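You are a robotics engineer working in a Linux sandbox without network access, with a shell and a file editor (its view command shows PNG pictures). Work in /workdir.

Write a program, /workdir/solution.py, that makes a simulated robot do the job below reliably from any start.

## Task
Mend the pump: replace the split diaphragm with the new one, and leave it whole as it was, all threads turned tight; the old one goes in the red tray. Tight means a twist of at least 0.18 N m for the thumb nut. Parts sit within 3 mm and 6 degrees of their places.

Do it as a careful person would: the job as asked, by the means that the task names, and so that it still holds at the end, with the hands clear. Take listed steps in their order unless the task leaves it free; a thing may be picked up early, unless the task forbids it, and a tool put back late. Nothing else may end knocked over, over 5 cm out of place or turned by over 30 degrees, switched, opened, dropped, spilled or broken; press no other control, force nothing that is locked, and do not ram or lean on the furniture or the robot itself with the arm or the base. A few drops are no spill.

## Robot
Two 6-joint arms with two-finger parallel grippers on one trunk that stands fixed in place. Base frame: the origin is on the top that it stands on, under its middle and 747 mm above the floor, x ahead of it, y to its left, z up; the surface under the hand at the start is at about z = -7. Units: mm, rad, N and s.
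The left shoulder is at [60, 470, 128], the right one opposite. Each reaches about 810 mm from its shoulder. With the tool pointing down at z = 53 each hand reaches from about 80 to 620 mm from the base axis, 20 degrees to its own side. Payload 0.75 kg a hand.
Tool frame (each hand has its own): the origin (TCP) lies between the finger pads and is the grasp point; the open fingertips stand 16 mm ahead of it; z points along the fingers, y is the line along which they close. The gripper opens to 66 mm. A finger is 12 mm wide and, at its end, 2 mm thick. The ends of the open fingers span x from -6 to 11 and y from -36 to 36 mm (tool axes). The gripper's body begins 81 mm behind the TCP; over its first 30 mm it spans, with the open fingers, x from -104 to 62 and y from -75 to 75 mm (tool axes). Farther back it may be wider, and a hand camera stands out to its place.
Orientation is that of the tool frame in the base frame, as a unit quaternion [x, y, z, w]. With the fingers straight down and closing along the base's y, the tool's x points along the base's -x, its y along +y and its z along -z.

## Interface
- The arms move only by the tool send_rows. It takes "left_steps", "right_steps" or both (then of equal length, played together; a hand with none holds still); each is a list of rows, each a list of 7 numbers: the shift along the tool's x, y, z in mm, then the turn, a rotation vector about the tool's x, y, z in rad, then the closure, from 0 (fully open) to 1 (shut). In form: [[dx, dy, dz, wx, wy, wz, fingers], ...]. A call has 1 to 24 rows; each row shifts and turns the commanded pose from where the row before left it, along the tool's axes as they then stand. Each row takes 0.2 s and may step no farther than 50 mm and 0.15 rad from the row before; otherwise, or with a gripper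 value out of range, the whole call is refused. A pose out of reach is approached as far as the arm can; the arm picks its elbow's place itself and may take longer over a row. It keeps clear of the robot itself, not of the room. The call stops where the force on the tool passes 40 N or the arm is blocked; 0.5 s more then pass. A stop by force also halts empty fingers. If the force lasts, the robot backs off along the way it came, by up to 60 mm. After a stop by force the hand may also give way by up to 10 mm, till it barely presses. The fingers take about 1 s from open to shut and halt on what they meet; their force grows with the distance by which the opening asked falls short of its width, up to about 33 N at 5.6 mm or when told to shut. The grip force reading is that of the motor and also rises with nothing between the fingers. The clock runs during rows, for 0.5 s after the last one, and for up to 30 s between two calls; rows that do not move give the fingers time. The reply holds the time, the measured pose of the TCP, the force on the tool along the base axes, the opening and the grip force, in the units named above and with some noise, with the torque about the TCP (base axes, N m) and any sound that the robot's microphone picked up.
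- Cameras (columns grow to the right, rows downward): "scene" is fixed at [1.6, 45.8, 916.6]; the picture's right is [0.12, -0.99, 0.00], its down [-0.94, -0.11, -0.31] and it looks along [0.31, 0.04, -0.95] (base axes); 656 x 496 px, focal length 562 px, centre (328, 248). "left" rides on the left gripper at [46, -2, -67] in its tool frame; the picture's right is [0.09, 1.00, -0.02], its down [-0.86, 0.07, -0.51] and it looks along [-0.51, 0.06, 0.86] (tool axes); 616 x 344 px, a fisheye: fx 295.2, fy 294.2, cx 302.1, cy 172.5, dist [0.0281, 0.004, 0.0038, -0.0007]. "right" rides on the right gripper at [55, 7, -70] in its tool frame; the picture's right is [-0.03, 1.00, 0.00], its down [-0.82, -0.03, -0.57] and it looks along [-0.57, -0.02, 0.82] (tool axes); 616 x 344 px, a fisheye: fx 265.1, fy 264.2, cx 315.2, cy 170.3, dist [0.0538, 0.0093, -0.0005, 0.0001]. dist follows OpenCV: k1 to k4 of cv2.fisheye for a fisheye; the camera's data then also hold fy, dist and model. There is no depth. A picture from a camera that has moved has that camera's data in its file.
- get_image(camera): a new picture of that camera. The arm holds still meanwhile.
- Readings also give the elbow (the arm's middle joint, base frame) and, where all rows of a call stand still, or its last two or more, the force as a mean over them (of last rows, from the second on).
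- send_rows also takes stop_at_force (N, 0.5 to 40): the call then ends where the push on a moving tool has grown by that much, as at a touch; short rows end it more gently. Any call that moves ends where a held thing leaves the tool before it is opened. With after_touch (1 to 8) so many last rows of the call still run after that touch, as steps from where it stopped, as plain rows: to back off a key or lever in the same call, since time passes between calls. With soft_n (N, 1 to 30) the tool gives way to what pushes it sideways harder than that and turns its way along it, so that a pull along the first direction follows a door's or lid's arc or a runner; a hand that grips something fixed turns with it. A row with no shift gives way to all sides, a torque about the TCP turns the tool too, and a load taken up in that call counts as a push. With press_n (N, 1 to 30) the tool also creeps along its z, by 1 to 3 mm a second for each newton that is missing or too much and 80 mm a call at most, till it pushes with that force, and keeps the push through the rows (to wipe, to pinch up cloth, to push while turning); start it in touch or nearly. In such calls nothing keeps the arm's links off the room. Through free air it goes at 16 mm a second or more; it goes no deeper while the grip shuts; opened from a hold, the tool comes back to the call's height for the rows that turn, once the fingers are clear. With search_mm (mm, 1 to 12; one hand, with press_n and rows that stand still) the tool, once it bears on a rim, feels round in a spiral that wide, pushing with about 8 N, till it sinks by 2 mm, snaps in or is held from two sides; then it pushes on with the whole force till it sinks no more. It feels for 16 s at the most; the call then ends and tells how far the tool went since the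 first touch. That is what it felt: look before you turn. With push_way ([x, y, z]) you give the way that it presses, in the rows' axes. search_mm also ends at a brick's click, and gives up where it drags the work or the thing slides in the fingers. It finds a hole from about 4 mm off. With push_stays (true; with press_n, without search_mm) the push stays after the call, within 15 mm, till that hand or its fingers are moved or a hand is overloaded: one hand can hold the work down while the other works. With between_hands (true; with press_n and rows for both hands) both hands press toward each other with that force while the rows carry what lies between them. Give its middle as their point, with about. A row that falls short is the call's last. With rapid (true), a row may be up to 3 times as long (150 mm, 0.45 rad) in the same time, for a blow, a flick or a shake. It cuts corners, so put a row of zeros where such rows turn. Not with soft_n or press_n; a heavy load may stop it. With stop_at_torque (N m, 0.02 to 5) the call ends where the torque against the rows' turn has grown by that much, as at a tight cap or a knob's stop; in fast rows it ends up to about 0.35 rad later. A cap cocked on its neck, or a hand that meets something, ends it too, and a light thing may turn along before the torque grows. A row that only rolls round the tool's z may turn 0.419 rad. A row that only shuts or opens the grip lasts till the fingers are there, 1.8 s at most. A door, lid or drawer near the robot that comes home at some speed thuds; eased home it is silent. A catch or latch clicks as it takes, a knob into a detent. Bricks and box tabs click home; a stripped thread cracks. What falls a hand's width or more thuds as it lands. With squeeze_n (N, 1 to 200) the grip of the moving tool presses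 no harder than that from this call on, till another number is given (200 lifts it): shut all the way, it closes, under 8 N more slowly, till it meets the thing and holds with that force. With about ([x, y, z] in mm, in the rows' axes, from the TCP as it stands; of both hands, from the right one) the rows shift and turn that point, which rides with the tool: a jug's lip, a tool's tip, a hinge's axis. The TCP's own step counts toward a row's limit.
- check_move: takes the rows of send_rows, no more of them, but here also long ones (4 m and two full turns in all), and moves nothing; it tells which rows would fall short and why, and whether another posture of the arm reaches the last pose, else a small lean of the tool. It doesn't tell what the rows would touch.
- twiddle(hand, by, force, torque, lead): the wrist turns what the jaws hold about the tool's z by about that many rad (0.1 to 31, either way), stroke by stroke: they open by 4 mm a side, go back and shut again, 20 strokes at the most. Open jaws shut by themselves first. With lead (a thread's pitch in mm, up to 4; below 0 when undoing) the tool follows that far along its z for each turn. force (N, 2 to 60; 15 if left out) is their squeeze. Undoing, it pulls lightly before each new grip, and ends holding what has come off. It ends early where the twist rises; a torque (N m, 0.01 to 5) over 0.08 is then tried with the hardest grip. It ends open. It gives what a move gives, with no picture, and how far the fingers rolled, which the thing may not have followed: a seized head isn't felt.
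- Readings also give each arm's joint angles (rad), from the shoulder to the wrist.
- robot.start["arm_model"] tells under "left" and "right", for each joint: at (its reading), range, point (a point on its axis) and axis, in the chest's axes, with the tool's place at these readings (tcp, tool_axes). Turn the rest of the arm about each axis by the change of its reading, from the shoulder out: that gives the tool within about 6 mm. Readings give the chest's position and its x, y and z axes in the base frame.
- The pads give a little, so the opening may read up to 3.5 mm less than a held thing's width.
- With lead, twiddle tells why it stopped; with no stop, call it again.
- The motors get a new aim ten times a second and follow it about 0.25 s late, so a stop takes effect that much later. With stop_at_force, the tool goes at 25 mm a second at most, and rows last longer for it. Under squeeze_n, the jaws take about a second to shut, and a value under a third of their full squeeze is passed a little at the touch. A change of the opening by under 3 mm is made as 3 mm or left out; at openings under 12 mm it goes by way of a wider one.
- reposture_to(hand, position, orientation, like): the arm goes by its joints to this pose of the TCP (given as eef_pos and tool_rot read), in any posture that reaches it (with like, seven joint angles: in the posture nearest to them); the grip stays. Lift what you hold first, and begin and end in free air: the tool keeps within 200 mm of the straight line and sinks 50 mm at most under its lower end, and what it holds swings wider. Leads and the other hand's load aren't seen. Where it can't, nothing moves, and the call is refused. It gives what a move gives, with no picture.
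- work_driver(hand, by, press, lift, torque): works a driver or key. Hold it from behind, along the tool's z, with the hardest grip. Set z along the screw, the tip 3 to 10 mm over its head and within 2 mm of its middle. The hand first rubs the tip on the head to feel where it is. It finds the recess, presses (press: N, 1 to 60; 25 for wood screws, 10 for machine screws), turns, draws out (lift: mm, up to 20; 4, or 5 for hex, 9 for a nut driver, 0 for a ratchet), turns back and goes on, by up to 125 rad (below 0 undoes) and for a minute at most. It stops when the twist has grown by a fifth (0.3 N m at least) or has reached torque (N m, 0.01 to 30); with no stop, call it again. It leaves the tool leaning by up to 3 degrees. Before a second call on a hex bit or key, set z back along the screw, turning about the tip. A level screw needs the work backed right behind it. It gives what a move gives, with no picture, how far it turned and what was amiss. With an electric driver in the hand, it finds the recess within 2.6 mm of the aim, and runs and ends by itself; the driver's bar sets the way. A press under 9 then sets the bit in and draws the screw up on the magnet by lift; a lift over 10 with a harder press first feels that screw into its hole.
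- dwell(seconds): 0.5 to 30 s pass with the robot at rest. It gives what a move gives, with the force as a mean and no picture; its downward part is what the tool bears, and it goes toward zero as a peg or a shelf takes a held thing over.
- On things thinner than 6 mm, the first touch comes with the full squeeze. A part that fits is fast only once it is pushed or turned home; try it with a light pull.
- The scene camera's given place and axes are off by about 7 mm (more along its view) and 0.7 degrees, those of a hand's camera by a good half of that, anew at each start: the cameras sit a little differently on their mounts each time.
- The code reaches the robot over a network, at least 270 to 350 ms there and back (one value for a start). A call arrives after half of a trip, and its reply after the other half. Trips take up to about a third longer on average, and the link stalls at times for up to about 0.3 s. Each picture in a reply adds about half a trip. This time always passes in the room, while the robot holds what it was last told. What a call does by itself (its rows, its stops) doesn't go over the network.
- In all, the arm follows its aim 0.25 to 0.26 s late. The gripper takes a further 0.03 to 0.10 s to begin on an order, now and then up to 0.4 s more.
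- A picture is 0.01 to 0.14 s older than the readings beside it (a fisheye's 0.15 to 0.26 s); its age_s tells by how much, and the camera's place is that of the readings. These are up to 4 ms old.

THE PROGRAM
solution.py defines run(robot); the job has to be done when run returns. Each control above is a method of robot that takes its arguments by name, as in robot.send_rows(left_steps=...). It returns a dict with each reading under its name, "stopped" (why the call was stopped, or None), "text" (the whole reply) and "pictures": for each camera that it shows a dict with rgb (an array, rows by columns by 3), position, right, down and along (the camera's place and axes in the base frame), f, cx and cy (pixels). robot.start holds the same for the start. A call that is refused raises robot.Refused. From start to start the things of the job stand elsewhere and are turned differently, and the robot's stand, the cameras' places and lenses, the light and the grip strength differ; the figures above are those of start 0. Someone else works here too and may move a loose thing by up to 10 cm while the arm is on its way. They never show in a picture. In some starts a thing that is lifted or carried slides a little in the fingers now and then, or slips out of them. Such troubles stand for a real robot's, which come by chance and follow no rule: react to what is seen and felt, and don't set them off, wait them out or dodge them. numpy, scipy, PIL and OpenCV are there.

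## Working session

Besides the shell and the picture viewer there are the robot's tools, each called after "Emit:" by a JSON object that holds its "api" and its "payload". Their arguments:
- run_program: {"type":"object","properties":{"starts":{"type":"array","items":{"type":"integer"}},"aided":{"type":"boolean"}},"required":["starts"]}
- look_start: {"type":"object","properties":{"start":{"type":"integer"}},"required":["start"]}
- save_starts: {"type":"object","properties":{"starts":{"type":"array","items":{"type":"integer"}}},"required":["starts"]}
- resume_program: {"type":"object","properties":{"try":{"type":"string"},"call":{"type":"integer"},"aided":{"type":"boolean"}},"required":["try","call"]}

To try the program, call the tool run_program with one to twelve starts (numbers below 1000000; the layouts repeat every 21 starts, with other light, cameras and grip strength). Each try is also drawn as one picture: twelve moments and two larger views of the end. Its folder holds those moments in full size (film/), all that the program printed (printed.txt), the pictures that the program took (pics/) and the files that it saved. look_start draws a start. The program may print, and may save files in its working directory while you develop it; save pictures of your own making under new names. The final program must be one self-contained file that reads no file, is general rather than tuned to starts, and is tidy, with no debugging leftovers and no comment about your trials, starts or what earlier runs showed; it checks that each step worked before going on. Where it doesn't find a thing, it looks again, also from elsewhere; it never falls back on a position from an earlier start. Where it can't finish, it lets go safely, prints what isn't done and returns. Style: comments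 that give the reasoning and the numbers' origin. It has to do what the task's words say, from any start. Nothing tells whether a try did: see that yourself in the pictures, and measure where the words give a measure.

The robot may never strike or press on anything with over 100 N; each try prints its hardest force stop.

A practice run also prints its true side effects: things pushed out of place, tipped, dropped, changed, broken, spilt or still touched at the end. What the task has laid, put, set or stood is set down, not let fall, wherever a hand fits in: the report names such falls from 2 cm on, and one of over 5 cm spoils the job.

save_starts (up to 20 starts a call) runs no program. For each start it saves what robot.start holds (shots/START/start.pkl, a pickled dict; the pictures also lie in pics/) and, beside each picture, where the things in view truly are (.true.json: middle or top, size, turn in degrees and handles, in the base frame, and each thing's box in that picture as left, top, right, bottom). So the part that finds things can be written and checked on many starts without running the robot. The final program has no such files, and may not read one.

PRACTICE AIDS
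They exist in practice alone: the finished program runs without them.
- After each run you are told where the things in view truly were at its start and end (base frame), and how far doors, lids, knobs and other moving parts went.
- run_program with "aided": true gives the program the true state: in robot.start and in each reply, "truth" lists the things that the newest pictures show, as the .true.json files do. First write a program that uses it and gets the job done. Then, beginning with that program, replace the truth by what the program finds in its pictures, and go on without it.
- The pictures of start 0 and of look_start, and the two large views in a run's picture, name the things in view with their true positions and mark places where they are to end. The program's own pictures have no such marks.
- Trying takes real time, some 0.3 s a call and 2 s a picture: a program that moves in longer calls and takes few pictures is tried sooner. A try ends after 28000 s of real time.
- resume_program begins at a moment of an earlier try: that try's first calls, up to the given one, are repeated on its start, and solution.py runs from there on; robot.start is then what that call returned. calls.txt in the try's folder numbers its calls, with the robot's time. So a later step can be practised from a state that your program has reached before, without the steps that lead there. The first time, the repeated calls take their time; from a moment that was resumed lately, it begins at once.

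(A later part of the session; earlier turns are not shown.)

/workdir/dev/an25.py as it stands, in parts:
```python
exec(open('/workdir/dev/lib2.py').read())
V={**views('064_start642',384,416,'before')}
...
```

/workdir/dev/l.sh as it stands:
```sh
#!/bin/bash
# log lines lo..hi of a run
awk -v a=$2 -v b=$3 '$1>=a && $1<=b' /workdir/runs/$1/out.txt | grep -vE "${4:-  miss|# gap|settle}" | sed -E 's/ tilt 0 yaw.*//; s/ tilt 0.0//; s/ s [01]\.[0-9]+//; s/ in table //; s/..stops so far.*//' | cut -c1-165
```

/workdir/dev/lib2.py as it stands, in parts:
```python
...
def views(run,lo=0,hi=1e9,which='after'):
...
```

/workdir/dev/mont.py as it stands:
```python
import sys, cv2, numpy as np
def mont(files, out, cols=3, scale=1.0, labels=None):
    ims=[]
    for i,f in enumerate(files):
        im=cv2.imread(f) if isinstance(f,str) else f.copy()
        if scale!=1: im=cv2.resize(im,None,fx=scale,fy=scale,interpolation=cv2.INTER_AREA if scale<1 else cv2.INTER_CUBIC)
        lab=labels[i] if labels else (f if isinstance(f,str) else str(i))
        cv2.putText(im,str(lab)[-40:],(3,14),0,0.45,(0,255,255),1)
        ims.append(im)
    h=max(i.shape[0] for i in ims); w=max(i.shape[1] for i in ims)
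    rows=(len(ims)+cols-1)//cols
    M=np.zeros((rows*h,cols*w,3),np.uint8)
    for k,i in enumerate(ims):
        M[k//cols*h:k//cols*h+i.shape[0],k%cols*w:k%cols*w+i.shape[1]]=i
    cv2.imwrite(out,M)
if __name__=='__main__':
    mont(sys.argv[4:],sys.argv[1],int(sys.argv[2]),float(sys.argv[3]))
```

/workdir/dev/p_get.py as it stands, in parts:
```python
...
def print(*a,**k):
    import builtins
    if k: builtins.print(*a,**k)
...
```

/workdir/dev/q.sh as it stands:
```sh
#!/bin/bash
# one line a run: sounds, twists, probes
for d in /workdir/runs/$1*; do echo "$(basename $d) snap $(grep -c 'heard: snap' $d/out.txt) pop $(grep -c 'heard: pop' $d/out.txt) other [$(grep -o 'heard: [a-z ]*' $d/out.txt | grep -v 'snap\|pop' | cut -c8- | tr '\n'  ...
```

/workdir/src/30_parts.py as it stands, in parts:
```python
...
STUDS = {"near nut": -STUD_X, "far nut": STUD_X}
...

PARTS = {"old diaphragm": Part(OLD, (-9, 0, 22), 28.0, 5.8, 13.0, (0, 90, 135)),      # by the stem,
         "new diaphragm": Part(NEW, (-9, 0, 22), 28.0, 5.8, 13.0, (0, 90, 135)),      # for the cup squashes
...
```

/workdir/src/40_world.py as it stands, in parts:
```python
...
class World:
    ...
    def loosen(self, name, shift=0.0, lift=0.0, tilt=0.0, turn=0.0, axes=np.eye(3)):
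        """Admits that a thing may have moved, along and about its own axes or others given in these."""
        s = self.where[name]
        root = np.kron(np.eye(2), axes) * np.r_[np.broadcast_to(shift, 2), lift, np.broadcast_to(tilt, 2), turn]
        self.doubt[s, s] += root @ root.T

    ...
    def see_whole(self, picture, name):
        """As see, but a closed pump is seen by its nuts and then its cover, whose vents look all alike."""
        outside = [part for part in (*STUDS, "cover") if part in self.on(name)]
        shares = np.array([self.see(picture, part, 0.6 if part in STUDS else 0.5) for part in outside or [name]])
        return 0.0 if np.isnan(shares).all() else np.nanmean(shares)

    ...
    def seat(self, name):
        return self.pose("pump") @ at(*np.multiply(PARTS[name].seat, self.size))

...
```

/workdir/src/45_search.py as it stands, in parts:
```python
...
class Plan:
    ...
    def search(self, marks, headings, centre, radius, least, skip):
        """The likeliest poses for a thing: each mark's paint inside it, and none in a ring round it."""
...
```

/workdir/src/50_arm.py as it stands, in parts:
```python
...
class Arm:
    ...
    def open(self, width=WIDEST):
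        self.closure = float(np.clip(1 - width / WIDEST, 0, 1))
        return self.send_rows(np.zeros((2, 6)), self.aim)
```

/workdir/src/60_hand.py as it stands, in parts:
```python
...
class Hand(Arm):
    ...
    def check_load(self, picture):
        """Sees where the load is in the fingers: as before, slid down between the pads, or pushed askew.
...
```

```bash
cd /workdir; bash dev/q.sh 066; bash dev/l.sh 066_start693 268 332 "miss\| see " | cut -c1-230
```

```text
066_start659 snap 2 pop 2 other [] probes 6  tight 0.33 0.72; tight 0.42 0.35;
066_start693 snap 2 pop 2 other [] probes 6  tight 0.36 -0.53; tight 0.39 0.38;
066_start694 snap 2 pop 2 other [] probes 6  tight 0.35 0.34; tight 0.42 0.61;
066_start695 snap 2 pop 2 other [thud ] probes 6  tight 0.35 0.12; tight 0.38 0.63;
066_start696 snap 2 pop 2 other [] probes 6  tight 0.36 0.71; tight 0.37 0.36;
066_start697 snap 2 pop 2 other [] probes 6  tight 0.35 0.44; tight 0.35 -0.11;
066_start698 snap 2 pop 2 other [] probes 10  skid [-1.2 4.6 -0.6]; proud 0.87; tight 0.34 0.96; tight 0.34 1.24;
066_start699 snap 2 pop 2 other [] probes 7  tight 0.34 0.14; tight 0.39 1.35;
066_start700 snap 2 pop 2 other [] probes 6  skid [-0.3 3.1 4.8]; proud 0.02; tight 0.34 0.84; tight 0.43 0.99;
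066_start701 snap 2 pop 2 other [] probes 6  tight 0.37 1.03; tight 0.4 0.03;
066_start702 snap 2 pop 2 other [] probes 7  skid [-0.8 4.8 4.6]; proud 1.52; tight 0.33 0.08; tight 0.48 0.34;
066_start703 snap 2 pop 2 other [] probes 7  skid [ 0.1 0.1 -0.6]; proud 0.57; tight 0.34 -0.02; tight 0.34 0.17;
268 578.3s r roll<turn 14 [240.6 -28.1  75.9] F [ 0.2 -5.7  2.3] Mz -0.03 w 22.3 hold 17.3  
269 580.8s r move<lift 8 [235.7 -26.7  83.2] F [ -2.3  -1.3 -14.8] Mz 0.04 w 22.3 hold 22.9  
269       miss [-4.8  1.5 -8.7] dq [ 9.9 17.4  1.7  1.6 -3.3  2.7] bias [-3.8 -2.6 -3.  19.1 -3.7 -1.8] q [1.18, 0.49, 1.37, -0.02, 1.34, -0.44]
270    see far nut 1.00 |u| 1.4 at [235.3 -26.2  64.6] yaw 96.2 tilt 1.6 in right [-0.7 -0.1 18.9] 
270    see cover 0.72 |u| 2.3 at [221.6  33.    5.2] yaw -75.6 in pump [ 0.  0. 12.] 
271 583.1s r move<draw_clear 4 [232.9 -25.8  86.8] F [ -2.8  -2.5 -13.9] Mz 0.01 w 22.3 hold 22.0  
271       miss [-2.5  0.7 -5.4] dq [ 4.   9.4  3.4  3.7 -5.1  1.8] bias [-6.2 -9.2 -5.  16.9 -0.6 -3.9] q [1.19, 0.49, 1.35, -0.01, 1.36, -0.44]
272 585.0s l press<back_off 5 [193.6  93.4  65.5] F [-0.2  2.8  0.5] Mz -0.13 w 0.0   
273 587.6s l move<back_off 8 [171.1 115.8 117.4] F [ 0.1  2.3 -6. ] Mz -0.11 w 0.0   
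273       miss [-1.2  0.   0.5] dq [ 1.8 -1.9 -0.6  6.2  2.  -4.6] bias [ -3.   21.2   5.7  25.8 -10.2 -21.3] q [1.42, -0.12, 2.19, -0.5, 0.67, -2.79]
275 590.8s r go<set_down 7 [ 154.  -121.1   93.5] F [ 3.1 10.2 -3.2] Mz -0.03 w 22.3   
275       miss [ 2.3 -0.3  5.5] dq [ -0.8 -16.7   1.8 -11.4  -1.1   1.7] bias [ 0.5 20.  -1.1  6.9  0.7 -1. ] q [1.3, 0.09, 1.93, -0.03, 1.13, 0.05]
276    see far nut 0.75 |u| 0.3 at [ 154.7 -120.2   74.9] yaw 75.2 tilt 1.0 in right [-0.8 -0.1 18.9] 
276    see far nut 0.75 |u| 0.8 at [ 154.7 -120.    74.5] yaw 75.1 tilt 0.5 in right [-1.  -0.1 19.4] 
276    see far nut 0.93 |u| 1.3 at [ 154.6 -120.5   73.8] yaw 75.1 tilt 7.2 in right [-0.5 -0.1 20. ] 
276 # place [ 152.  -120.    -5.9] 0.68
276 # FAILED something lies where the far nut was to go
277 594.0s l move<back_off 8 [149.6 138.2 174.5] F [ 1.3 -0.3 -4.3] Mz -0.11 w 0.0   
277       miss [-0.1  0.   5.6] dq [  3.3 -14.9   0.6  -8.2  -2.1   6.3] bias [-2.  18.9 -0.3  4.9  1.2 -3.8] q [1.49, -0.28, 2.16, -0.46, 0.86, -2.82]
279 597.3s r go<set_down 7 [ 262.3 -147.2   97. ] F [ 0.2  3.2 -7.2] Mz 0.09 w 22.3   
279       miss [-2.  -0.3  3.6] dq [ -2.8 -15.1   7.2  15.5  -2.7 -16.3] bias [ 1.7 19.1 -4.3 -9.3  1.6  9.8] q [0.99, 0.07, 1.95, 0.01, 0.99, -0.03]
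280    see far nut 0.42 |u| 0.2 at [ 263.5 -144.1   77. ] yaw 60.4 tilt 0.9 in right [-0.5 -0.1 20. ] 
280    see far nut 0.47 |u| 0.4 at [ 263.5 -144.1   77. ] yaw 60.4 tilt 0.9 in right [-0.5 -0.1 20. ] 
280    see far nut 1.00 |u| 1.7 at [ 262.9 -145.3   76.8] yaw 60.5 tilt 11.3 in right [ 0.9 -0.1 20. ] 
280 # place [ 266.  -144.    -5.9] 0.7
280 # FAILED something lies where the far nut was to go
281 600.5s l move<back_off 8 [128.  162.8 230.5] F [ 0.3 -0.1 -4.6] Mz -0.06 w 0.0   
281       miss [-0.3  1.3  4.8] dq [  2.7 -14.3  -0.5  -2.9   1.   -5.7] bias [-1.6 18.6  0.3  1.8 -0.6  3.4] q [1.58, -0.41, 2.08, -0.44, 1.07, -2.84]
283 603.5s r go<set_down 6 [ 339.3 -148.8  104.3] F [-4.5 -3.6 -3.6] Mz 0.01 w 22.3   
283       miss [-0.4 -0.5  8.1] dq [ -1.9 -20.3  -0.    5.9   6.9  -5.9] bias [ 1.2 22.2  0.  -3.5 -4.1  3.6] q [0.85, 0.09, 1.94, -0.05, 0.77, 0.14]
284    see far nut 0.22 |u| 0.3 at [ 343.4 -144.4   85.4] yaw 45.0 tilt 0.8 in right [ 0.9 -0.1 20. ] 
284    see far nut 0.31 |u| 0.2 at [ 343.4 -144.4   85.4] yaw 45.0 tilt 0.8 in right [ 0.9 -0.1 20. ] 
284    see far nut 0.91 |u| 2.8 at [ 342.4 -145.5   84.8] yaw 45.1 tilt 18.1 in right [ 2.5 -0.2 20. ] 
284 # place [ 344.  -144.    -5.9] 0.53
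284 # FAILED something lies where the far nut was to go
285 606.7s l move<back_off 8 [105.9 188.2 284.7] F [-1.1 -0.1 -4.3] Mz 0.0 w 0.0   
285       miss [-0.7  1.4  3.6] dq [  0.6 -12.3  -0.6   3.5  -2.6   1.7] bias [-0.3 17.4  0.4 -2.1  1.6 -1. ] q [1.68, -0.5, 1.97, -0.44, 1.28, -2.82]
287 611.9s r go<set_down 17 [ 200.3 -194.6   92.5] F [ 4.8  5.2 -7.2] Mz -0.17 w 21.7   
287       miss [ 3.5  1.9 -2.6] dq [ -3.1  13.3   1.   21.3 -17.2 -21.2] bias [  1.9   2.   -0.6 -12.8  10.3  12.7] q [0.71, -0.2, 2.45, 0.92, 0.82, -1.72]
288    see far nut 0.46 |u| 0.4 at [ 197.9 -184.1   75.5] yaw 104.4 tilt 0.4 in right [ 2.5 -0.2 20. ] 
288    see far nut 0.48 |u| 0.7 at [ 197.9 -184.1   75.5] yaw 104.4 tilt 0.4 in right [ 2.5 -0.2 20. ] 
288    see far nut 0.88 |u| 1.7 at [ 198.6 -186.8   75.7] yaw 104.4 tilt 9.8 in right [ 4.5 -0.1 18. ] 
288 # place [ 194.  -186.    -5.9] 0.08
288 # FAILED a pose is out of reach
289 615.2s l move<back_off 8 [ 84.3 214.6 339.4] F [ 0.  -1.6 -3.1] Mz -0.04 w 0.0   
289       miss [-0.6  1.3  4.3] dq [ 11.5  -2.1 -10.5 -10.8  12.2   4.5] bias [-6.9 11.3  6.3  6.5 -7.3 -2.7] q [1.82, -0.54, 1.81, -0.49, 1.51, -2.78]
291 618.9s r go<set_down 9 [113.  -66.5  98.9] F [-2.8 -6.3 -1.8] Mz -0.16 w 22.0   
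291       miss [-0.7  0.1  6.1] dq [  9.2 -19.8  -1.3 -25.6  -6.4  20.6] bias [ -5.5  21.9   0.8  15.3   3.8 -12.4] q [1.19, 0.04, 2.14, 0.83, 0.72, -1.47]
292    see far nut 0.58 |u| 0.9 at [109.7 -59.9  82. ] yaw 120.0 tilt 11.2 in right [ 4.5 -0.1 18. ] 
292    see far nut 0.67 |u| 1.5 at [109.7 -59.8  82.1] yaw 120.0 tilt 13.1 in right [ 4.4 -0.1 18.1] 
292    see far nut 0.88 |u| 0.7 at [109.9 -60.3  82.1] yaw 120.0 tilt 15.2 in right [ 4.9 -0.1 17.7] 
292 # place [110.  -60.   -4.7] 0.0
293 622.8s r move<set_down 11 [115.5 -60.5  32.9] F [-3.6 -3.5 22.1] Mz -0.19 w 22.0   
293       miss [ 1.4  6.8 17.1] dq [  2.2 -37.4  -6.9   7.4   2.3  15.5] bias [ -6.8  41.9   4.9  10.9   2.4 -21.7] q [1.16, 0.22, 2.24, 1.35, 0.62, -2.05]
294 624.9s r sink<touch_down 5 [116.1 -59.3  33.6] F [-4.6 -5.6 21.4] Mz -0.53 w 22.0   
294       miss [1.5 3.3 9.7] dq [  0.2 -22.6  -2.4   3.6  -1.5   7. ] bias [ -6.8  41.9   4.9  10.9   2.4 -21.7] q [1.16, 0.22, 2.24, 1.36, 0.62, -2.04]
295 626.8s r sink<touch_down 5 [116.6 -58.9  33.5] F [-3.  -4.  20.3] Mz -0.33 w 21.7   
295       miss [1.3 2.5 8.9] dq [  0.6 -22.2  -1.1  -0.3  -2.5   6. ] bias [ -6.8  41.9   4.9  10.9   2.4 -21.7] q [1.16, 0.22, 2.24, 1.36, 0.62, -2.03]
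295 # FAILED the far nut does not come down on the table
296 629.2s l move<back_off 8 [ 64.  241.5 392.8] F [ 1.2  0.6 -1.9] Mz -0.05 w 0.0   
296       miss [1.1 1.7 3.4] dq [ 4.  -6.2 -5.1 -7.2  2.7  8.3] bias [-2.4 13.7  3.1  4.3 -1.6 -5. ] q [1.99, -0.53, 1.61, -0.56, 1.74, -2.72]
297 630.7s r move<draw_clear 3 [117.5 -59.8  33.5] F [ 0.3 -0.5 13.6] Mz -0.27 w 21.7   
297       miss [ 0.9 -1.2 -1.6] dq [ -2.5   2.3  -0.2 -10.3  -0.3  -2.9] bias [1.5 8.6 0.1 6.2 0.2 1.8] q [1.15, 0.22, 2.24, 1.35, 0.62, -2.04]
299 634.9s r go<set_down 12 [ 292.4 -214.7   44.9] F [-14.5  10.5  20.2] Mz -0.05 w 21.7   
299       miss [-2.8 10.3  5.4] dq [ 33.8 -11.  -11.5   5.4  -2.4   1.4] bias [-18.5  15.2   7.    2.9   1.6   0.9] q [0.37, 0.29, 2.15, 0.96, 1.18, -2.35]
300    see far nut 0.85 |u| 0.5 at [ 287.3 -205.8   29.6] yaw 121.7 tilt 3.7 in right [ 4.8 -0.1 17.7] 
300 # place [ 290.  -216.    -5.6] 0.05
301 637.1s r move<set_down 6 [ 293.8 -213.5   46.1] F [-3.6 -0.6  6.9] Mz -0.36 w 21.7  stopped in row 3 (right hand): the force on the tool passed its limit at 44 N
301 # FAILED the right hand has run into something or lost its grip
302 639.6s l move<back_off 8 [ 41.8 267.  442.2] F [  1.6   3.1 -10.6] Mz -0.11 w 0.0   
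302       miss [-0.8 -0.2 -0.3] dq [ 8.1  0.7  2.9 -6.8  0.7  2.2] bias [-4.9  9.6 -1.7  4.1 -0.4 -1.3] q [2.2, -0.47, 1.38, -0.66, 1.98, -2.67]
304 643.7s r go<set_down 12 [  85.3 -130.6   43.2] F [-3.  -6.1  0.8] Mz -0.2 w 21.7   
304       miss [ 1.1 -1.9 -3. ] dq [  1.8   0.1   1.5 -16.5 -10.1   3.5] bias [-1.1 10.  -0.9  9.9  6.1 -2.1] q [1.04, 0.31, 2.1, 0.88, 1.24, -2.34]
305    see far nut 0.74 |u| 0.6 at [  75.3 -128.    27.8] yaw 165.4 tilt 4.1 in right [ 4.7 -0.1 18.1] 
305    see far nut 1.00 |u| 2.3 at [  74.1 -127.7   27. ] yaw 165.4 tilt 6.9 in right [ 4.5 -0.1 19.5] 
305 # place [  74.  -126.    -5.6] 0.0
306 646.2s r move<set_down 5 [  87.6 -129.    13.5] F [ 0.  -0.8  1.9] Mz 0.19 w 21.7   
306       miss [ 1.1  0.3 -0.2] dq [ 0.6 -4.7  0.7 -4.3 -8.7  0.7] bias [-1.4 12.8 -1.3 12.5 11.3 -2.5] q [1.01, 0.42, 2.1, 0.94, 1.22, -2.46]
307 648.1s r sink<touch_down 5 [  87.2 -129.8   10.6] F [-3.2 -6.1  7.8] Mz -0.09 w 21.7   
307       miss [0.6 0.8 1.8] dq [-2.1 -3.  -1.1  3.5  3.6 -3. ] bias [-1.4 12.8 -1.3 12.5 11.3 -2.5] q [1.01, 0.43, 2.1, 0.94, 1.23, -2.46]
308 650.0s r sink<touch_down 5 [  87.4 -129.8   10.5] F [-1.7 -7.9 10.7] Mz -0.11 w 21.7   
308       miss [1.1 1.5 4.5] dq [-3.8 -9.4 -1.8  5.   8.  -4. ] bias [-1.4 12.8 -1.3 12.5 11.3 -2.5] q [1.01, 0.44, 2.1, 0.95, 1.24, -2.47]
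308 # ground 0.95
309 651.9s r press<set_down 5 [  87.4 -129.8   10.4] F [-0.4 -1.4  3.2] Mz -0.07 w 21.7   
310 654.1s r open<set_down 2 [  87.4 -129.8   10.5] F [-1.  -0.2 -0.4] Mz -0.03 w 39.7   
311 656.4s r move<back_off 7 [ 120.7 -139.9   34.6] F [-0.9 -0.4 -4.4] Mz -0.15 w 39.7   
311       miss [-1.7 -0.8 -2.6] dq [ 1.4  6.6  5.1  4.  -3.1 -2.6] bias [-2.3  8.8 -4.4 10.1 13.2 -1. ] q [0.91, 0.4, 2.05, 0.86, 1.34, -2.42]
312    see far nut 0.91 |u| 1.2 at [  75.7 -126.5   -6.3] yaw 164.9 
313 662.7s l go<rest 24 [262.7 392.3 318.5] F [-1.3 -0.7  5.7] Mz 0.09 w 0.0   
314 667.5s l go<rest 20 [257.8 579.4 225.5] F [ 0.5 -0.6  2.5] Mz -0.03 w 0.0   
314       miss [-2.3 -0.7 -4.5] dq [-8.   6.3 10.2  6.8  4.4 -2.4] bias [ 4.8  6.2 -6.1 -4.1 -2.7  1.4] q [-0.48, -0.43, 2.0, -0.01, 1.58, -0.0]
315 669.6s r open<looks_at 2 [ 119.3 -139.4   34.8] F [-0.6  0.5 -0.1] Mz 0.01 w 65.7   
316 672.9s r go<views 12 [ 118.5 -128.6  111.5] F [ 1.6  4.  -1.9] Mz 0.07 w 65.7   
316       miss [2.7 0.9 3.6] dq [-2.7 -7.2 -5.9 -7.1  1.3 -0.1] bias [ 1.6 14.3  3.5  4.3 -0.8  0.1] q [1.22, 0.08, 1.91, 0.28, 1.27, -2.33]
318 677.1s r go<views 14 [  77.2 -168.   109.1] F [1.1 7.4 0.1] Mz 0.0 w 65.7   
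318       miss [ 1.2 -1.4  1.2] dq [ -0.3 -10.    6.1  -8.4  -2.6  -1.5] bias [ 1.8 20.3 -0.1  9.3  0.8  1. ] q [1.49, -0.28, 2.32, -0.01, 0.83, -0.78]
320 680.9s r go<views 12 [  46.3 -161.2  117.4] F [ 0.6 -3.7 -1.3] Mz -0.04 w 65.7   
320       miss [ 0.8 -1.2  1. ] dq [  5.6  -4.8   3.3 -12.9   5.1  11.5] bias [-1.5 23.2 -2.1 17.1 -2.3 -5.9] q [1.77, -0.19, 2.2, -0.34, 1.02, 0.45]
321 # search 0.83 [  77.7 -126.5] 164.87
321    see far nut 0.96 |u| 0.6 at [  75.7 -126.2   -5.9] yaw 164.9 tilt 0.3 
321    see far nut 0.97 |u| 1.0 at [  75.3 -126.3   -6.1] yaw 164.9 tilt 0.1 
321    see far nut 0.97 |u| 0.4 at [  75.3 -126.3   -6.1] yaw 164.8 tilt 0.2 
321    see far nut 0.95 |u| 0.2 at [  75.4 -126.3   -6. ] yaw 164.9 tilt 0.2 
321 # examine far nut 0.0 0.96
321    see far nut 0.83 |u| 1.3 at [  74.6 -126.5    6.7] yaw 164.9 tilt 179.4 
321    see far nut 0.88 |u| 1.3 at [  75.1 -126.3    7.4] yaw 164.8 tilt 179.4 
321    see far nut 0.86 |u| 0.4 at [  75.2 -126.4    7.5] yaw 164.6 tilt 179.4 
321    see far nut 0.84 |u| 0.5 at [  75.2 -126.4    7.6] yaw 164.8 tilt 179.2 
321 ## STEP 4 take the cover off t 680.9 cpu 53
322 688.6s r go<rest 24 [ 287.9 -533.8  214.9] F [ 1.9  0.1 -5.1] Mz -0.02 w 65.7   
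323 690.3s r go<rest 4 [ 263.2 -579.2  223. ] F [ 0.1  1.  -5. ] Mz 0.01 w 65.7   
323       miss [ 3.2  0.9 -7. ] dq [-33.7  26.5   3.5  50.7  -1.8 -42.7] bias [18.5  7.3 -4.2 -2.9 -1.2 14.1] q [-0.54, -0.39, 1.98, 0.03, 1.6, 0.0]
324 692.4s l open<reach_for 2 [258.3 579.9 225.8] F [-0.1 -0.2  0.1] Mz -0.03 w 66.0   
325 697.2s l go<reach_for 20 [223.7  33.1 113.9] F [0.7 1.5 0.8] Mz 0.02 w 66.0   
325       miss [ 2.5  2.4 -8.2] dq [-2.8 15.9  2.3 -9.1  2.9  1. ] bias [ 1.7  0.4 -1.4  5.5 -1.8 -0.6] q [1.22, 0.45, 1.33, -0.03, 1.39, -0.13]
326    see cover 0.00 |u| 0.0 at [220.6  33.2   5.2] yaw -75.8 in pump [ 0.  0. 12.] 
326    see cover 0.00 |u| 0.0 at [220.6  33.2   5.2] yaw -75.8 in pump [ 0.  0. 12.] 
326    see cover 0.00 |u| 0.0 at [220.6  33.2   5.2] yaw -75.8 in pump [ 0.  0. 12.] 
326 # FAILED the pump is not where it was
327 700.9s l move<back_off 8 [224.2  32.  169.3] F [ 0.1  0.9 -4.9] Mz 0.0 w 66.0   
327       miss [ 0.5  0.6 -4.7] dq [-0.8  3.5 10.1 -1.4 -7.8 -2.9] bias [ 2.2 -1.7 -7.5  6.4  2.9  1.1] q [1.22, 0.43, 1.16, -0.03, 1.57, -0.13]
328 702.6s l go<views 4 [233.1  55.5 142.8] F [  3.7 -10.    2.6] Mz -0.07 w 66.0   
328       miss [ 0.1 -0.4 -1.4] dq [ 0.7  5.1 -3.3 -1.4  2.5  2.6] bias [ 1.8 -4.7 -5.5  7.2  1.4 -0.4] q [1.14, 0.36, 1.37, 0.08, 1.42, -0.12]
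329    see cover 0.00 |u| 0.0 at [220.6  33.2   5.2] yaw -75.8 in pump [ 0.  0. 12.] 
329    see cover 0.00 |u| 0.0 at [220.6  33.2   5.2] yaw -75.8 in pump [ 0.  0. 12.] 
330 706.0s l go<views 7 [190.8  13.4 191.2] F [ 3.  -9.2  4.1] Mz 0.03 w 66.0   
330       miss [-0.2 -0.5 -1.3] dq [ 0.5  5.7 -5.1  0.2  3.1 -4.2] bias [ 1.5 -8.2 -2.4  7.1 -0.5  2.1] q [1.37, 0.68, 0.71, -0.22, 1.99, 0.06]
331    see cover 0.00 |u| 0.0 at [220.6  33.2   5.2] yaw -75.8 in pump [ 0.  0. 12.] 
331    see cover 0.00 |u| 0.0 at [220.6  33.2   5.2] yaw -75.8 in pump [ 0.  0. 12.] 
332 712.0s l go<rest 20 [259.3 577.7 232.8] F [5.2 1.4 2. ] Mz 0.0 w 66.0   
332       miss [-0.7 -2.3  2.9] dq [  4.  -15.    1.9   4.   -1.3   6.8] bias [-0.9  0.9 -3.6  4.6  0.3 -2. ] q [-0.47, -0.45, 1.99, -0.02, 1.58, 0.01]
```

View /workdir/runs/066_start693/film.png

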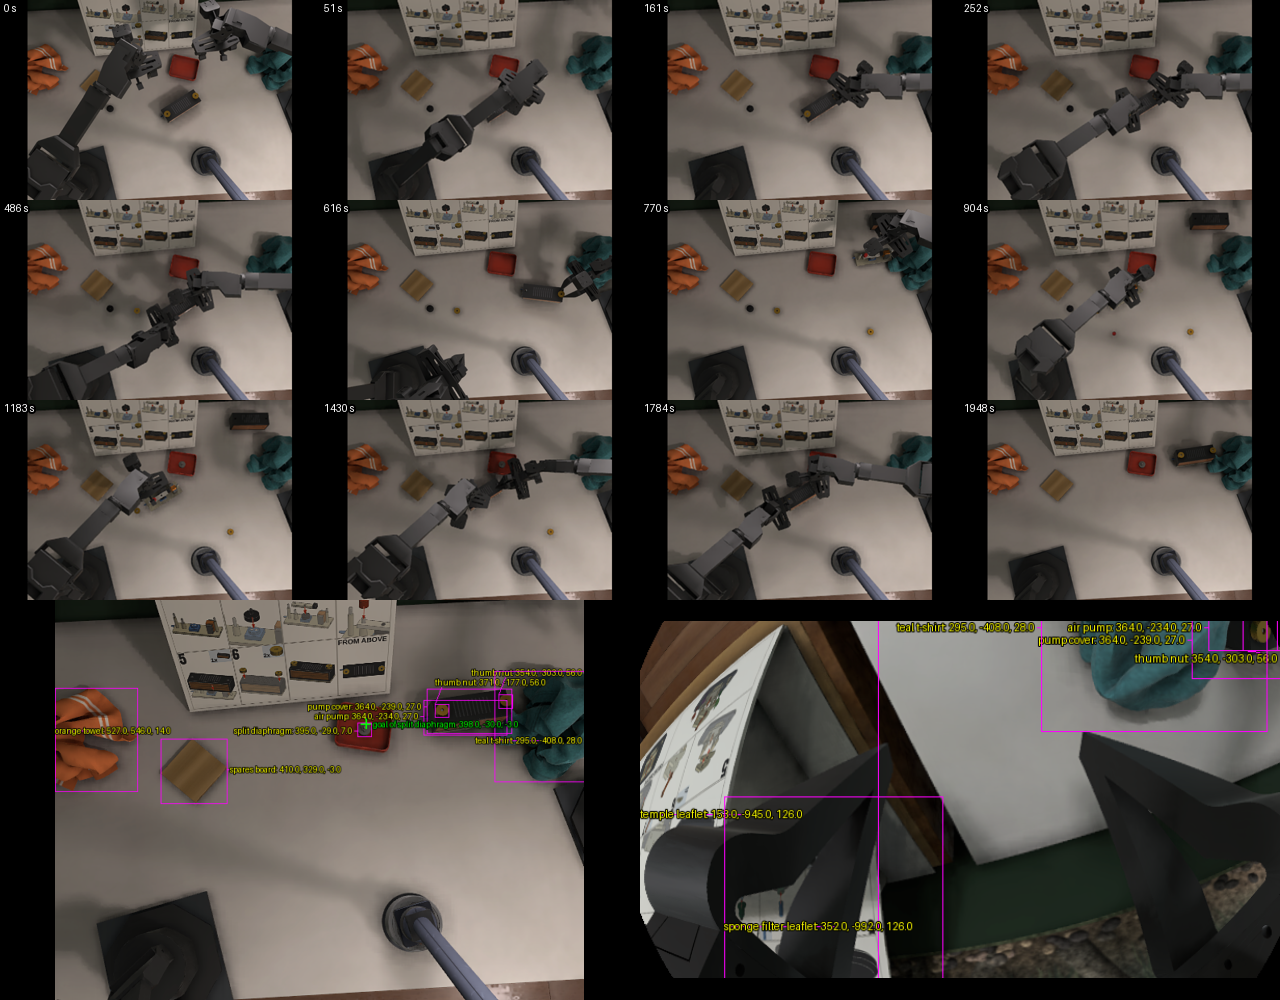

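```bash
cd /workdir && bash dev/l.sh 066_start693 196 269 "miss\|open<\|roll<strokes\|# gap\|home_in" | cut -c1-170 | tail -60; python3 dev/mont.py view/a.jpg 2 0.6 $(ls runs/066_start693/ov/02[5-7]*.jpg | tail -4)
```

```text
235    see far nut 0.87 |u| 0.6 at [241.4 -26.   54.4] yaw -73.1 in pump [68.   0.  64.2] 
235    see cover 0.91 |u| 2.7 at [222.5  35.4   5.4] yaw -73.4 in pump [ 0.  0. 12.] 
235 # gap [-0.6  0.7  0.2]
235 # spin 6.4 3.2 3.83
236 500.3s r open<pinch 2 [241.5 -26.6  73.4] F [-2.1 -3.1  0.3] Mz 0.04 w 21.7 hold 17.8  
237 503.2s r roll<unscrew 9 [241.3 -27.5  73.8] F [1.8 1.7 9.5] Mz -0.1 w 21.7 hold 17.0  
238 505.5s r open<strokes 2 [241.3 -27.4  73.8] F [0.9 2.5 0.8] Mz 0.02 w 39.7 hold 18.5  
239 508.2s r roll<strokes 9 [241.1 -27.   73.8] F [-1.3 -2.6  1.5] Mz 0.03 w 39.7 hold 18.7  
240    see far nut 0.88 |u| 0.7 at [241.2 -26.3  54.8] yaw -73.3 in pump [68.   0.  64.9] 
240    see cover 0.98 |u| 2.7 at [222.4  35.2   5.3] yaw -73.5 in pump [ 0.  0. 12.] 
240 # gap [-0.7  1.2  0.3]
240 # spin 9.6 3.2 4.39
241 510.2s r open<pinch 2 [241.4 -26.5  73.8] F [2.1 3.1 4.2] Mz 0.01 w 21.7 hold 17.8  
242 515.2s r roll<turn 14 [241.4 -27.2  74.2] F [1.8 0.8 8.8] Mz -0.06 w 21.7 hold 17.5  
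243 517.5s r open<strokes 2 [241.4 -27.2  74.2] F [0.1 1.8 0.6] Mz 0.04 w 39.7 hold 18.5  
244 520.2s r roll<strokes 9 [241.1 -26.7  74.1] F [-1.4 -3.3  1.3] Mz -0.02 w 39.7 hold 18.9  
245    see far nut 0.84 |u| 0.8 at [241.3 -26.2  55. ] yaw -73.3 in pump [68.   0.  65.2] 
245    see cover 0.93 |u| 2.7 at [222.5  35.3   5.2] yaw -73.5 in pump [ 0.  0. 12.] 
245 # gap [-0.5  1.1  0.3]
245 # spin 12.8 3.2 4.74
246 522.5s r open<pinch 2 [241.3 -26.2  74.1] F [0.9 2.7 2.8] Mz 0.01 w 21.7 hold 18.2  
247 527.5s r roll<turn 14 [241.6 -27.7  74.2] F [ 0.9 -0.7  5.8] Mz -0.04 w 21.7 hold 19.1  
248 529.4s r open<strokes 2 [241.6 -27.7  74.2] F [0.  2.3 1.9] Mz 0.0 w 39.7 hold 18.5  
249 532.1s r roll<strokes 9 [241.  -26.5  74.3] F [-0.7 -3.1  0.3] Mz 0.01 w 39.7 hold 19.0  
250    see far nut 0.89 |u| 0.7 at [241.4 -26.2  55.5] yaw -73.4 in pump [68.   0.  65.8] 
250    see cover 0.98 |u| 2.6 at [222.6  35.3   5.1] yaw -73.5 in pump [ 0.  0. 12.] 
250 # gap [-0.3  0.8  0.6]
250 # spin 16.0 3.2 5.34
251 534.4s r open<pinch 2 [241.2 -26.7  74.2] F [-3.  -8.1  0.6] Mz 0.05 w 22.0 hold 18.6  
252 540.5s r roll<turn 14 [241.3 -27.   74.5] F [-1.1 -3.8  6.5] Mz -0.04 w 22.0 hold 17.2  
253 542.4s r open<strokes 2 [241.1 -26.9  74.5] F [1.5 2.1 1.5] Mz 0.03 w 39.1 hold 18.4  
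254 545.0s r roll<strokes 9 [240.9 -26.7  73.8] F [-0.6 -2.7  0.4] Mz -0.03 w 39.1 hold 18.7  
255    see far nut 0.93 |u| 0.6 at [241.2 -26.2  56. ] yaw -73.4 in pump [68.   0.  66.4] 
255    see cover 0.96 |u| 2.6 at [222.4  35.3   5.1] yaw -73.6 in pump [ 0.  0. 12.] 
255 # gap [-0.4  1.   1.5]
255 # spin 19.2 3.2 5.94
256 547.3s r open<pinch 2 [241.  -26.9  73.8] F [-3.9 -8.   0.6] Mz 0.06 w 22.3 hold 19.1  
257 551.8s r roll<turn 14 [241.1 -26.9  74.1] F [-1.8 -4.6  7.5] Mz -0.07 w 22.0 hold 17.7  
258 553.7s r open<strokes 2 [241.  -26.8  74.1] F [1.2 2.2 0.7] Mz 0.0 w 39.1 hold 17.7  
259 556.3s r roll<strokes 9 [240.9 -26.9  73.8] F [-1.4 -3.6  0.8] Mz 0.03 w 39.1 hold 18.5  
260    see far nut 0.93 |u| 0.6 at [241.  -26.3  56.5] yaw -73.5 in pump [68.  0. 67.] 
260    see cover 0.99 |u| 2.6 at [222.4  35.3   5. ] yaw -73.6 in pump [ 0.  0. 12.] 
260 # gap [-0.7  1.1  1.9]
261 559.4s r home_in<settle 8 [240.7 -26.6  75.1] F [1.4 1.9 2.2] Mz 0.02 w 39.1 hold 18.6  
261       miss [ 0.4 -0.8 -0.5] dq [-1.1 -0.3  2.4 -0.9 -0.4 -6.1] bias [-3.8 -2.6 -3.  19.1 -3.7 -1.8] q [1.17, 0.49, 1.39, -0.02, 1.29, 2.74]
261 # gap [-0.4  0.9  0.5]
261 # gap [-0.4  0.9  0.5]
261 # spin 22.4 3.2 6.42
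262 561.1s r open<pinch 2 [241.1 -26.7  75.1] F [0.2 2.1 1.1] Mz -0.02 w 22.3 hold 19.6  
263 566.0s r roll<turn 14 [241.1 -27.2  75.6] F [ 1.2 -0.6  6.4] Mz -0.01 w 22.3 hold 18.8  
264 567.9s r open<strokes 2 [241.1 -27.1  75.6] F [0.9 2.2 1.5] Mz 0.02 w 39.1 hold 18.4  
265 570.5s r roll<strokes 9 [239.7 -25.8  75.5] F [-0.1  1.4  2.8] Mz -0.01 w 39.1 hold 18.2  
266    see far nut 0.96 |u| 0.6 at [240.8 -26.3  56.9] yaw -73.6 in pump [68.   0.  67.5] 
266    see cover 0.99 |u| 2.5 at [222.2  35.3   4.9] yaw -73.7 in pump [ 0.  0. 12.] 
266 # gap [0.4 0.  0.7]
266 # spin 25.6 3.2 7.01
267 573.1s r open<pinch 2 [240.6 -26.   75.5] F [0.7 1.1 1.1] Mz -0.01 w 22.3 hold 18.4  
268 578.3s r roll<turn 14 [240.6 -28.1  75.9] F [ 0.2 -5.7  2.3] Mz -0.03 w 22.3 hold 17.3  
269 580.8s r move<lift 8 [235.7 -26.7  83.2] F [ -2.3  -1.3 -14.8] Mz 0.04 w 22.3 hold 22.9  
269       miss [-4.8  1.5 -8.7] dq [ 9.9 17.4  1.7  1.6 -3.3  2.7] bias [-3.8 -2.6 -3.  19.1 -3.7 -1.8] q [1.18, 0.49, 1.37, -0.02, 1.34, -0.44]
```

View /workdir/view/a.jpg

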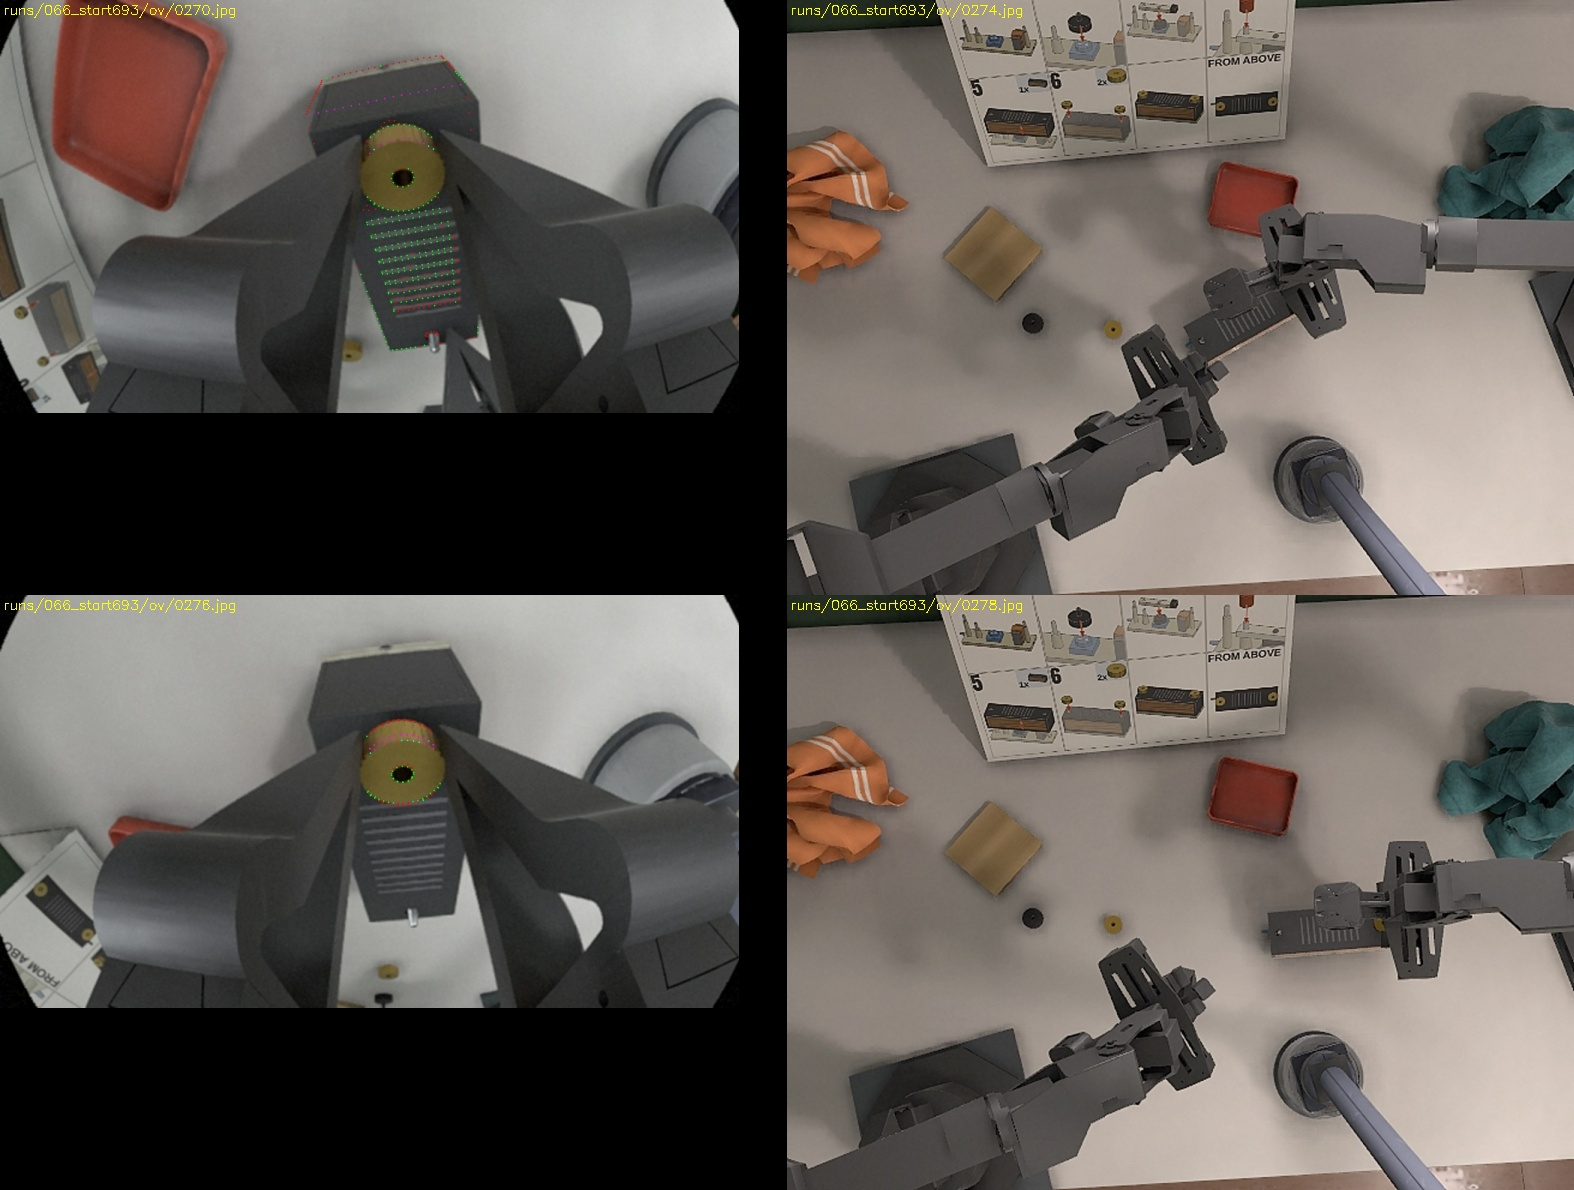

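```bash
cd /workdir && cat > /tmp/s.py <<'E'
import glob,re,numpy as np
rows=[]
for f in sorted(glob.glob('runs/0[56]*/out.txt')):
    L=open(f).read().split('\n'); step=None; spin=None; first=None
    for i,l in enumerate(L):
        m=re.search(r'## STEP (\d+)',l)
        if m: step=int(m[1]); first=None
        if '# spin' in l:
            spin=[float(x) for x in l.split()[3:6]]
            if spin[0]==0: first=spin[2]
        if 'move<lift' in l and step in(2,3) and 'hold' in l:
            F=[float(x) for x in re.search(r'F \[(.*?)\]',l)[1].split()]
            mm=re.search(r'miss \[(.*?)\]',L[i+1])
            if not mm: continue
            ms=[float(x) for x in mm[1].split()]
            sh=[re.search(r'see (\w+ ?\w*?) (\S+) \|u\| (\S+)',x).groups() for x in L[i+2:i+8] if ' see ' in x and 'in pump' in x]
            rows.append((ms[2],F[2],f[5:-8],l.split()[0],first,spin,sh[-1:] ))
rows.sort()
print(len(rows))
for r in rows[:16]: print(r)
a=np.array([r[:2] for r in rows]); print(np.percentile(a,[1,5,25,50,75,95,99],axis=0))
E
python3 /tmp/s.py
```

```text
148
(-8.7, -14.8, '066_start693', '269', 2.37, [25.6, 3.2, 7.01], [('cover', '0.72', '2.3')])
(-6.5, -11.6, '058_start448', '310', 5.31, [0.0, 2.3, 5.31], [('cover', '0.51', '1.1')])
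(-4.1, -2.6, '052_start32', '115', 0.0, [38.5, 5.5, 5.95], [('cover', '0.98', '0.4')])
(-3.8, -4.4, '054_start35', '232', 1.33, [35.2, 4.4, 4.8], [('cover', '0.91', '1.0')])
(-3.4, -4.7, '054_start35', '146', 1.41, [37.9, 2.6, 5.32], [('cover', '0.92', '0.6')])
(-3.2, -5.9, '066_start695', '144', 0.31, [42.2, 2.8, 5.23], [('cover', '1.00', '0.2')])
(-2.8, -2.4, '065_start658', '275', 0.54, [42.5, 2.5, 5.85], [('cover', '0.99', '0.5')])
(-2.6, -5.7, '050_start9', '159', 0.0, [46.8, 2.6, 4.72], [('cover', '0.95', '0.5')])
(-2.6, -4.2, '052_start207', '193', 0.21, [38.5, 5.5, 6.14], [('cover', '0.84', '0.7')])
(-2.6, -3.9, '064_start639', '173', 0.0, [48.3, 2.3, 5.13], [('cover', '0.95', '0.2')])
(-2.6, -2.8, '064_start644', '214', 1.77, [30.4, 4.4, 5.08], [('cover', '0.84', '0.7')])
(-2.5, -3.0, '057_start422', '301', 0.48, [44.5, 3.0, 4.75], [('cover', '1.00', '0.3')])
(-2.4, -4.1, '057_start421', '180', 0.03, [45.0, 2.5, 5.04], [('cover', '0.95', '0.9')])
(-2.3, -5.7, '064_start650', '205', 0.0, [44.0, 5.5, 6.53], [('cover', '0.97', '0.1')])
(-2.3, -5.3, '064_start647', '164', 0.19, [47.5, 2.5, 5.71], [('cover', '1.00', '0.6')])
(-2.3, -3.0, '064_start645', '159', 1.48, [38.2, 3.1, 4.84], [('cover', '0.96', '2.8')])
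[[-5.372 -9.109]
 [-2.6   -5.7  ]
 [-1.625 -4.4  ]
 [-0.85  -3.35 ]
 [-0.1   -2.   ]
 [ 2.265  1.225]
 [ 3.559  2.177]]
```

```bash
cd /workdir && cat > /tmp/t.py <<'E'
exec(open('/workdir/dev/lib2.py').read())
import re
part=int(sys.argv[1])
runs=sorted(glob.glob('/workdir/runs/06[456]*/out.txt'))+['/workdir/runs/058_start448/out.txt']
for f in runs[part::2]:
    L=open(f).read().split('\n'); run=f.split('/')[-2]; jobs=[]
    for i,l in enumerate(L):
        if 'move<lift' in l:
            n=int(l.split()[0])+1
            m=[re.search(r'see (.+?) (\d\.\d+|nan) ',x) for x in L[i+2:i+9] if x.startswith(f'{n} ') and ' see ' in x]
            if m and m[0][1] in (*STUDS,'lever','keeper','old diaphragm') and m[-1][1] in('cover','pump'): jobs.append((n,m[0][1],m[-1][2]))
    for n,name,sh in jobs:
        try: p=views(run,n,n,'before')[n]
        except Exception as e: print(run,n,'skip',e); continue
        w=p.w; hand=w.arms[p.name]; hand.check_load(p)
        h=w.seat(name)[2,3]; w.loosen('pump',shift=2,lift=5,tilt=0.05,turn=0.02)
        s=w.see_whole(p,'pump'); print(run,n,name.replace(' ','_'),sh,round(s,2),round(w.seat(name)[2,3]-h,1),flush=True)
E
export OMP_NUM_THREADS=1; (timeout 550 python3 /tmp/t.py 0 > /tmp/o0 2>&1 & timeout 550 python3 /tmp/t.py 1 > /tmp/o1 2>&1; wait); cat /tmp/o0 /tmp/o1 | wc -l; cat /tmp/o0 /tmp/o1 | sort -k6 -n | (head -5; echo; tail -8); cat /tmp/o0 /tmp/o1 | sort -k6 -n | tail -8; echo; cat /tmp/o0 /tmp/o1 | sort -k5 -n | head -6
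```

```text
131
065_start654 301 lever 0.89 0.89 -1.5
066_start698 476 lever 0.77 0.76 -1.4
065_start652 433 far_nut 0.77 0.79 -1.3
065_start653 342 lever 0.77 0.8 -1.3
065_start655 322 lever 0.82 0.84 -1.3

064_start645 345 lever 0.72 0.66 0.6
064_start645 160 near_nut 0.96 0.88 0.7
065_start642 262 far_nut 0.98 0.95 0.7
064_start642 174 near_nut 0.92 0.93 0.8
064_start642 258 far_nut 0.67 0.79 0.8
065_start642 345 lever 0.85 0.94 0.8
066_start693 270 far_nut 0.72 0.99 7.6
058_start448 311 far_nut 0.51 1.0 8.6

065_start656 323 lever 0.64 0.39 0.0
065_start659 256 far_nut 0.53 0.48 0.0
065_start642 155 near_nut 0.91 0.55 0.1
066_start701 255 far_nut 0.66 0.61 -0.1
064_start645 345 lever 0.72 0.66 0.6
065_start655 355 old_diaphragm 0.74 0.69 0.0
```

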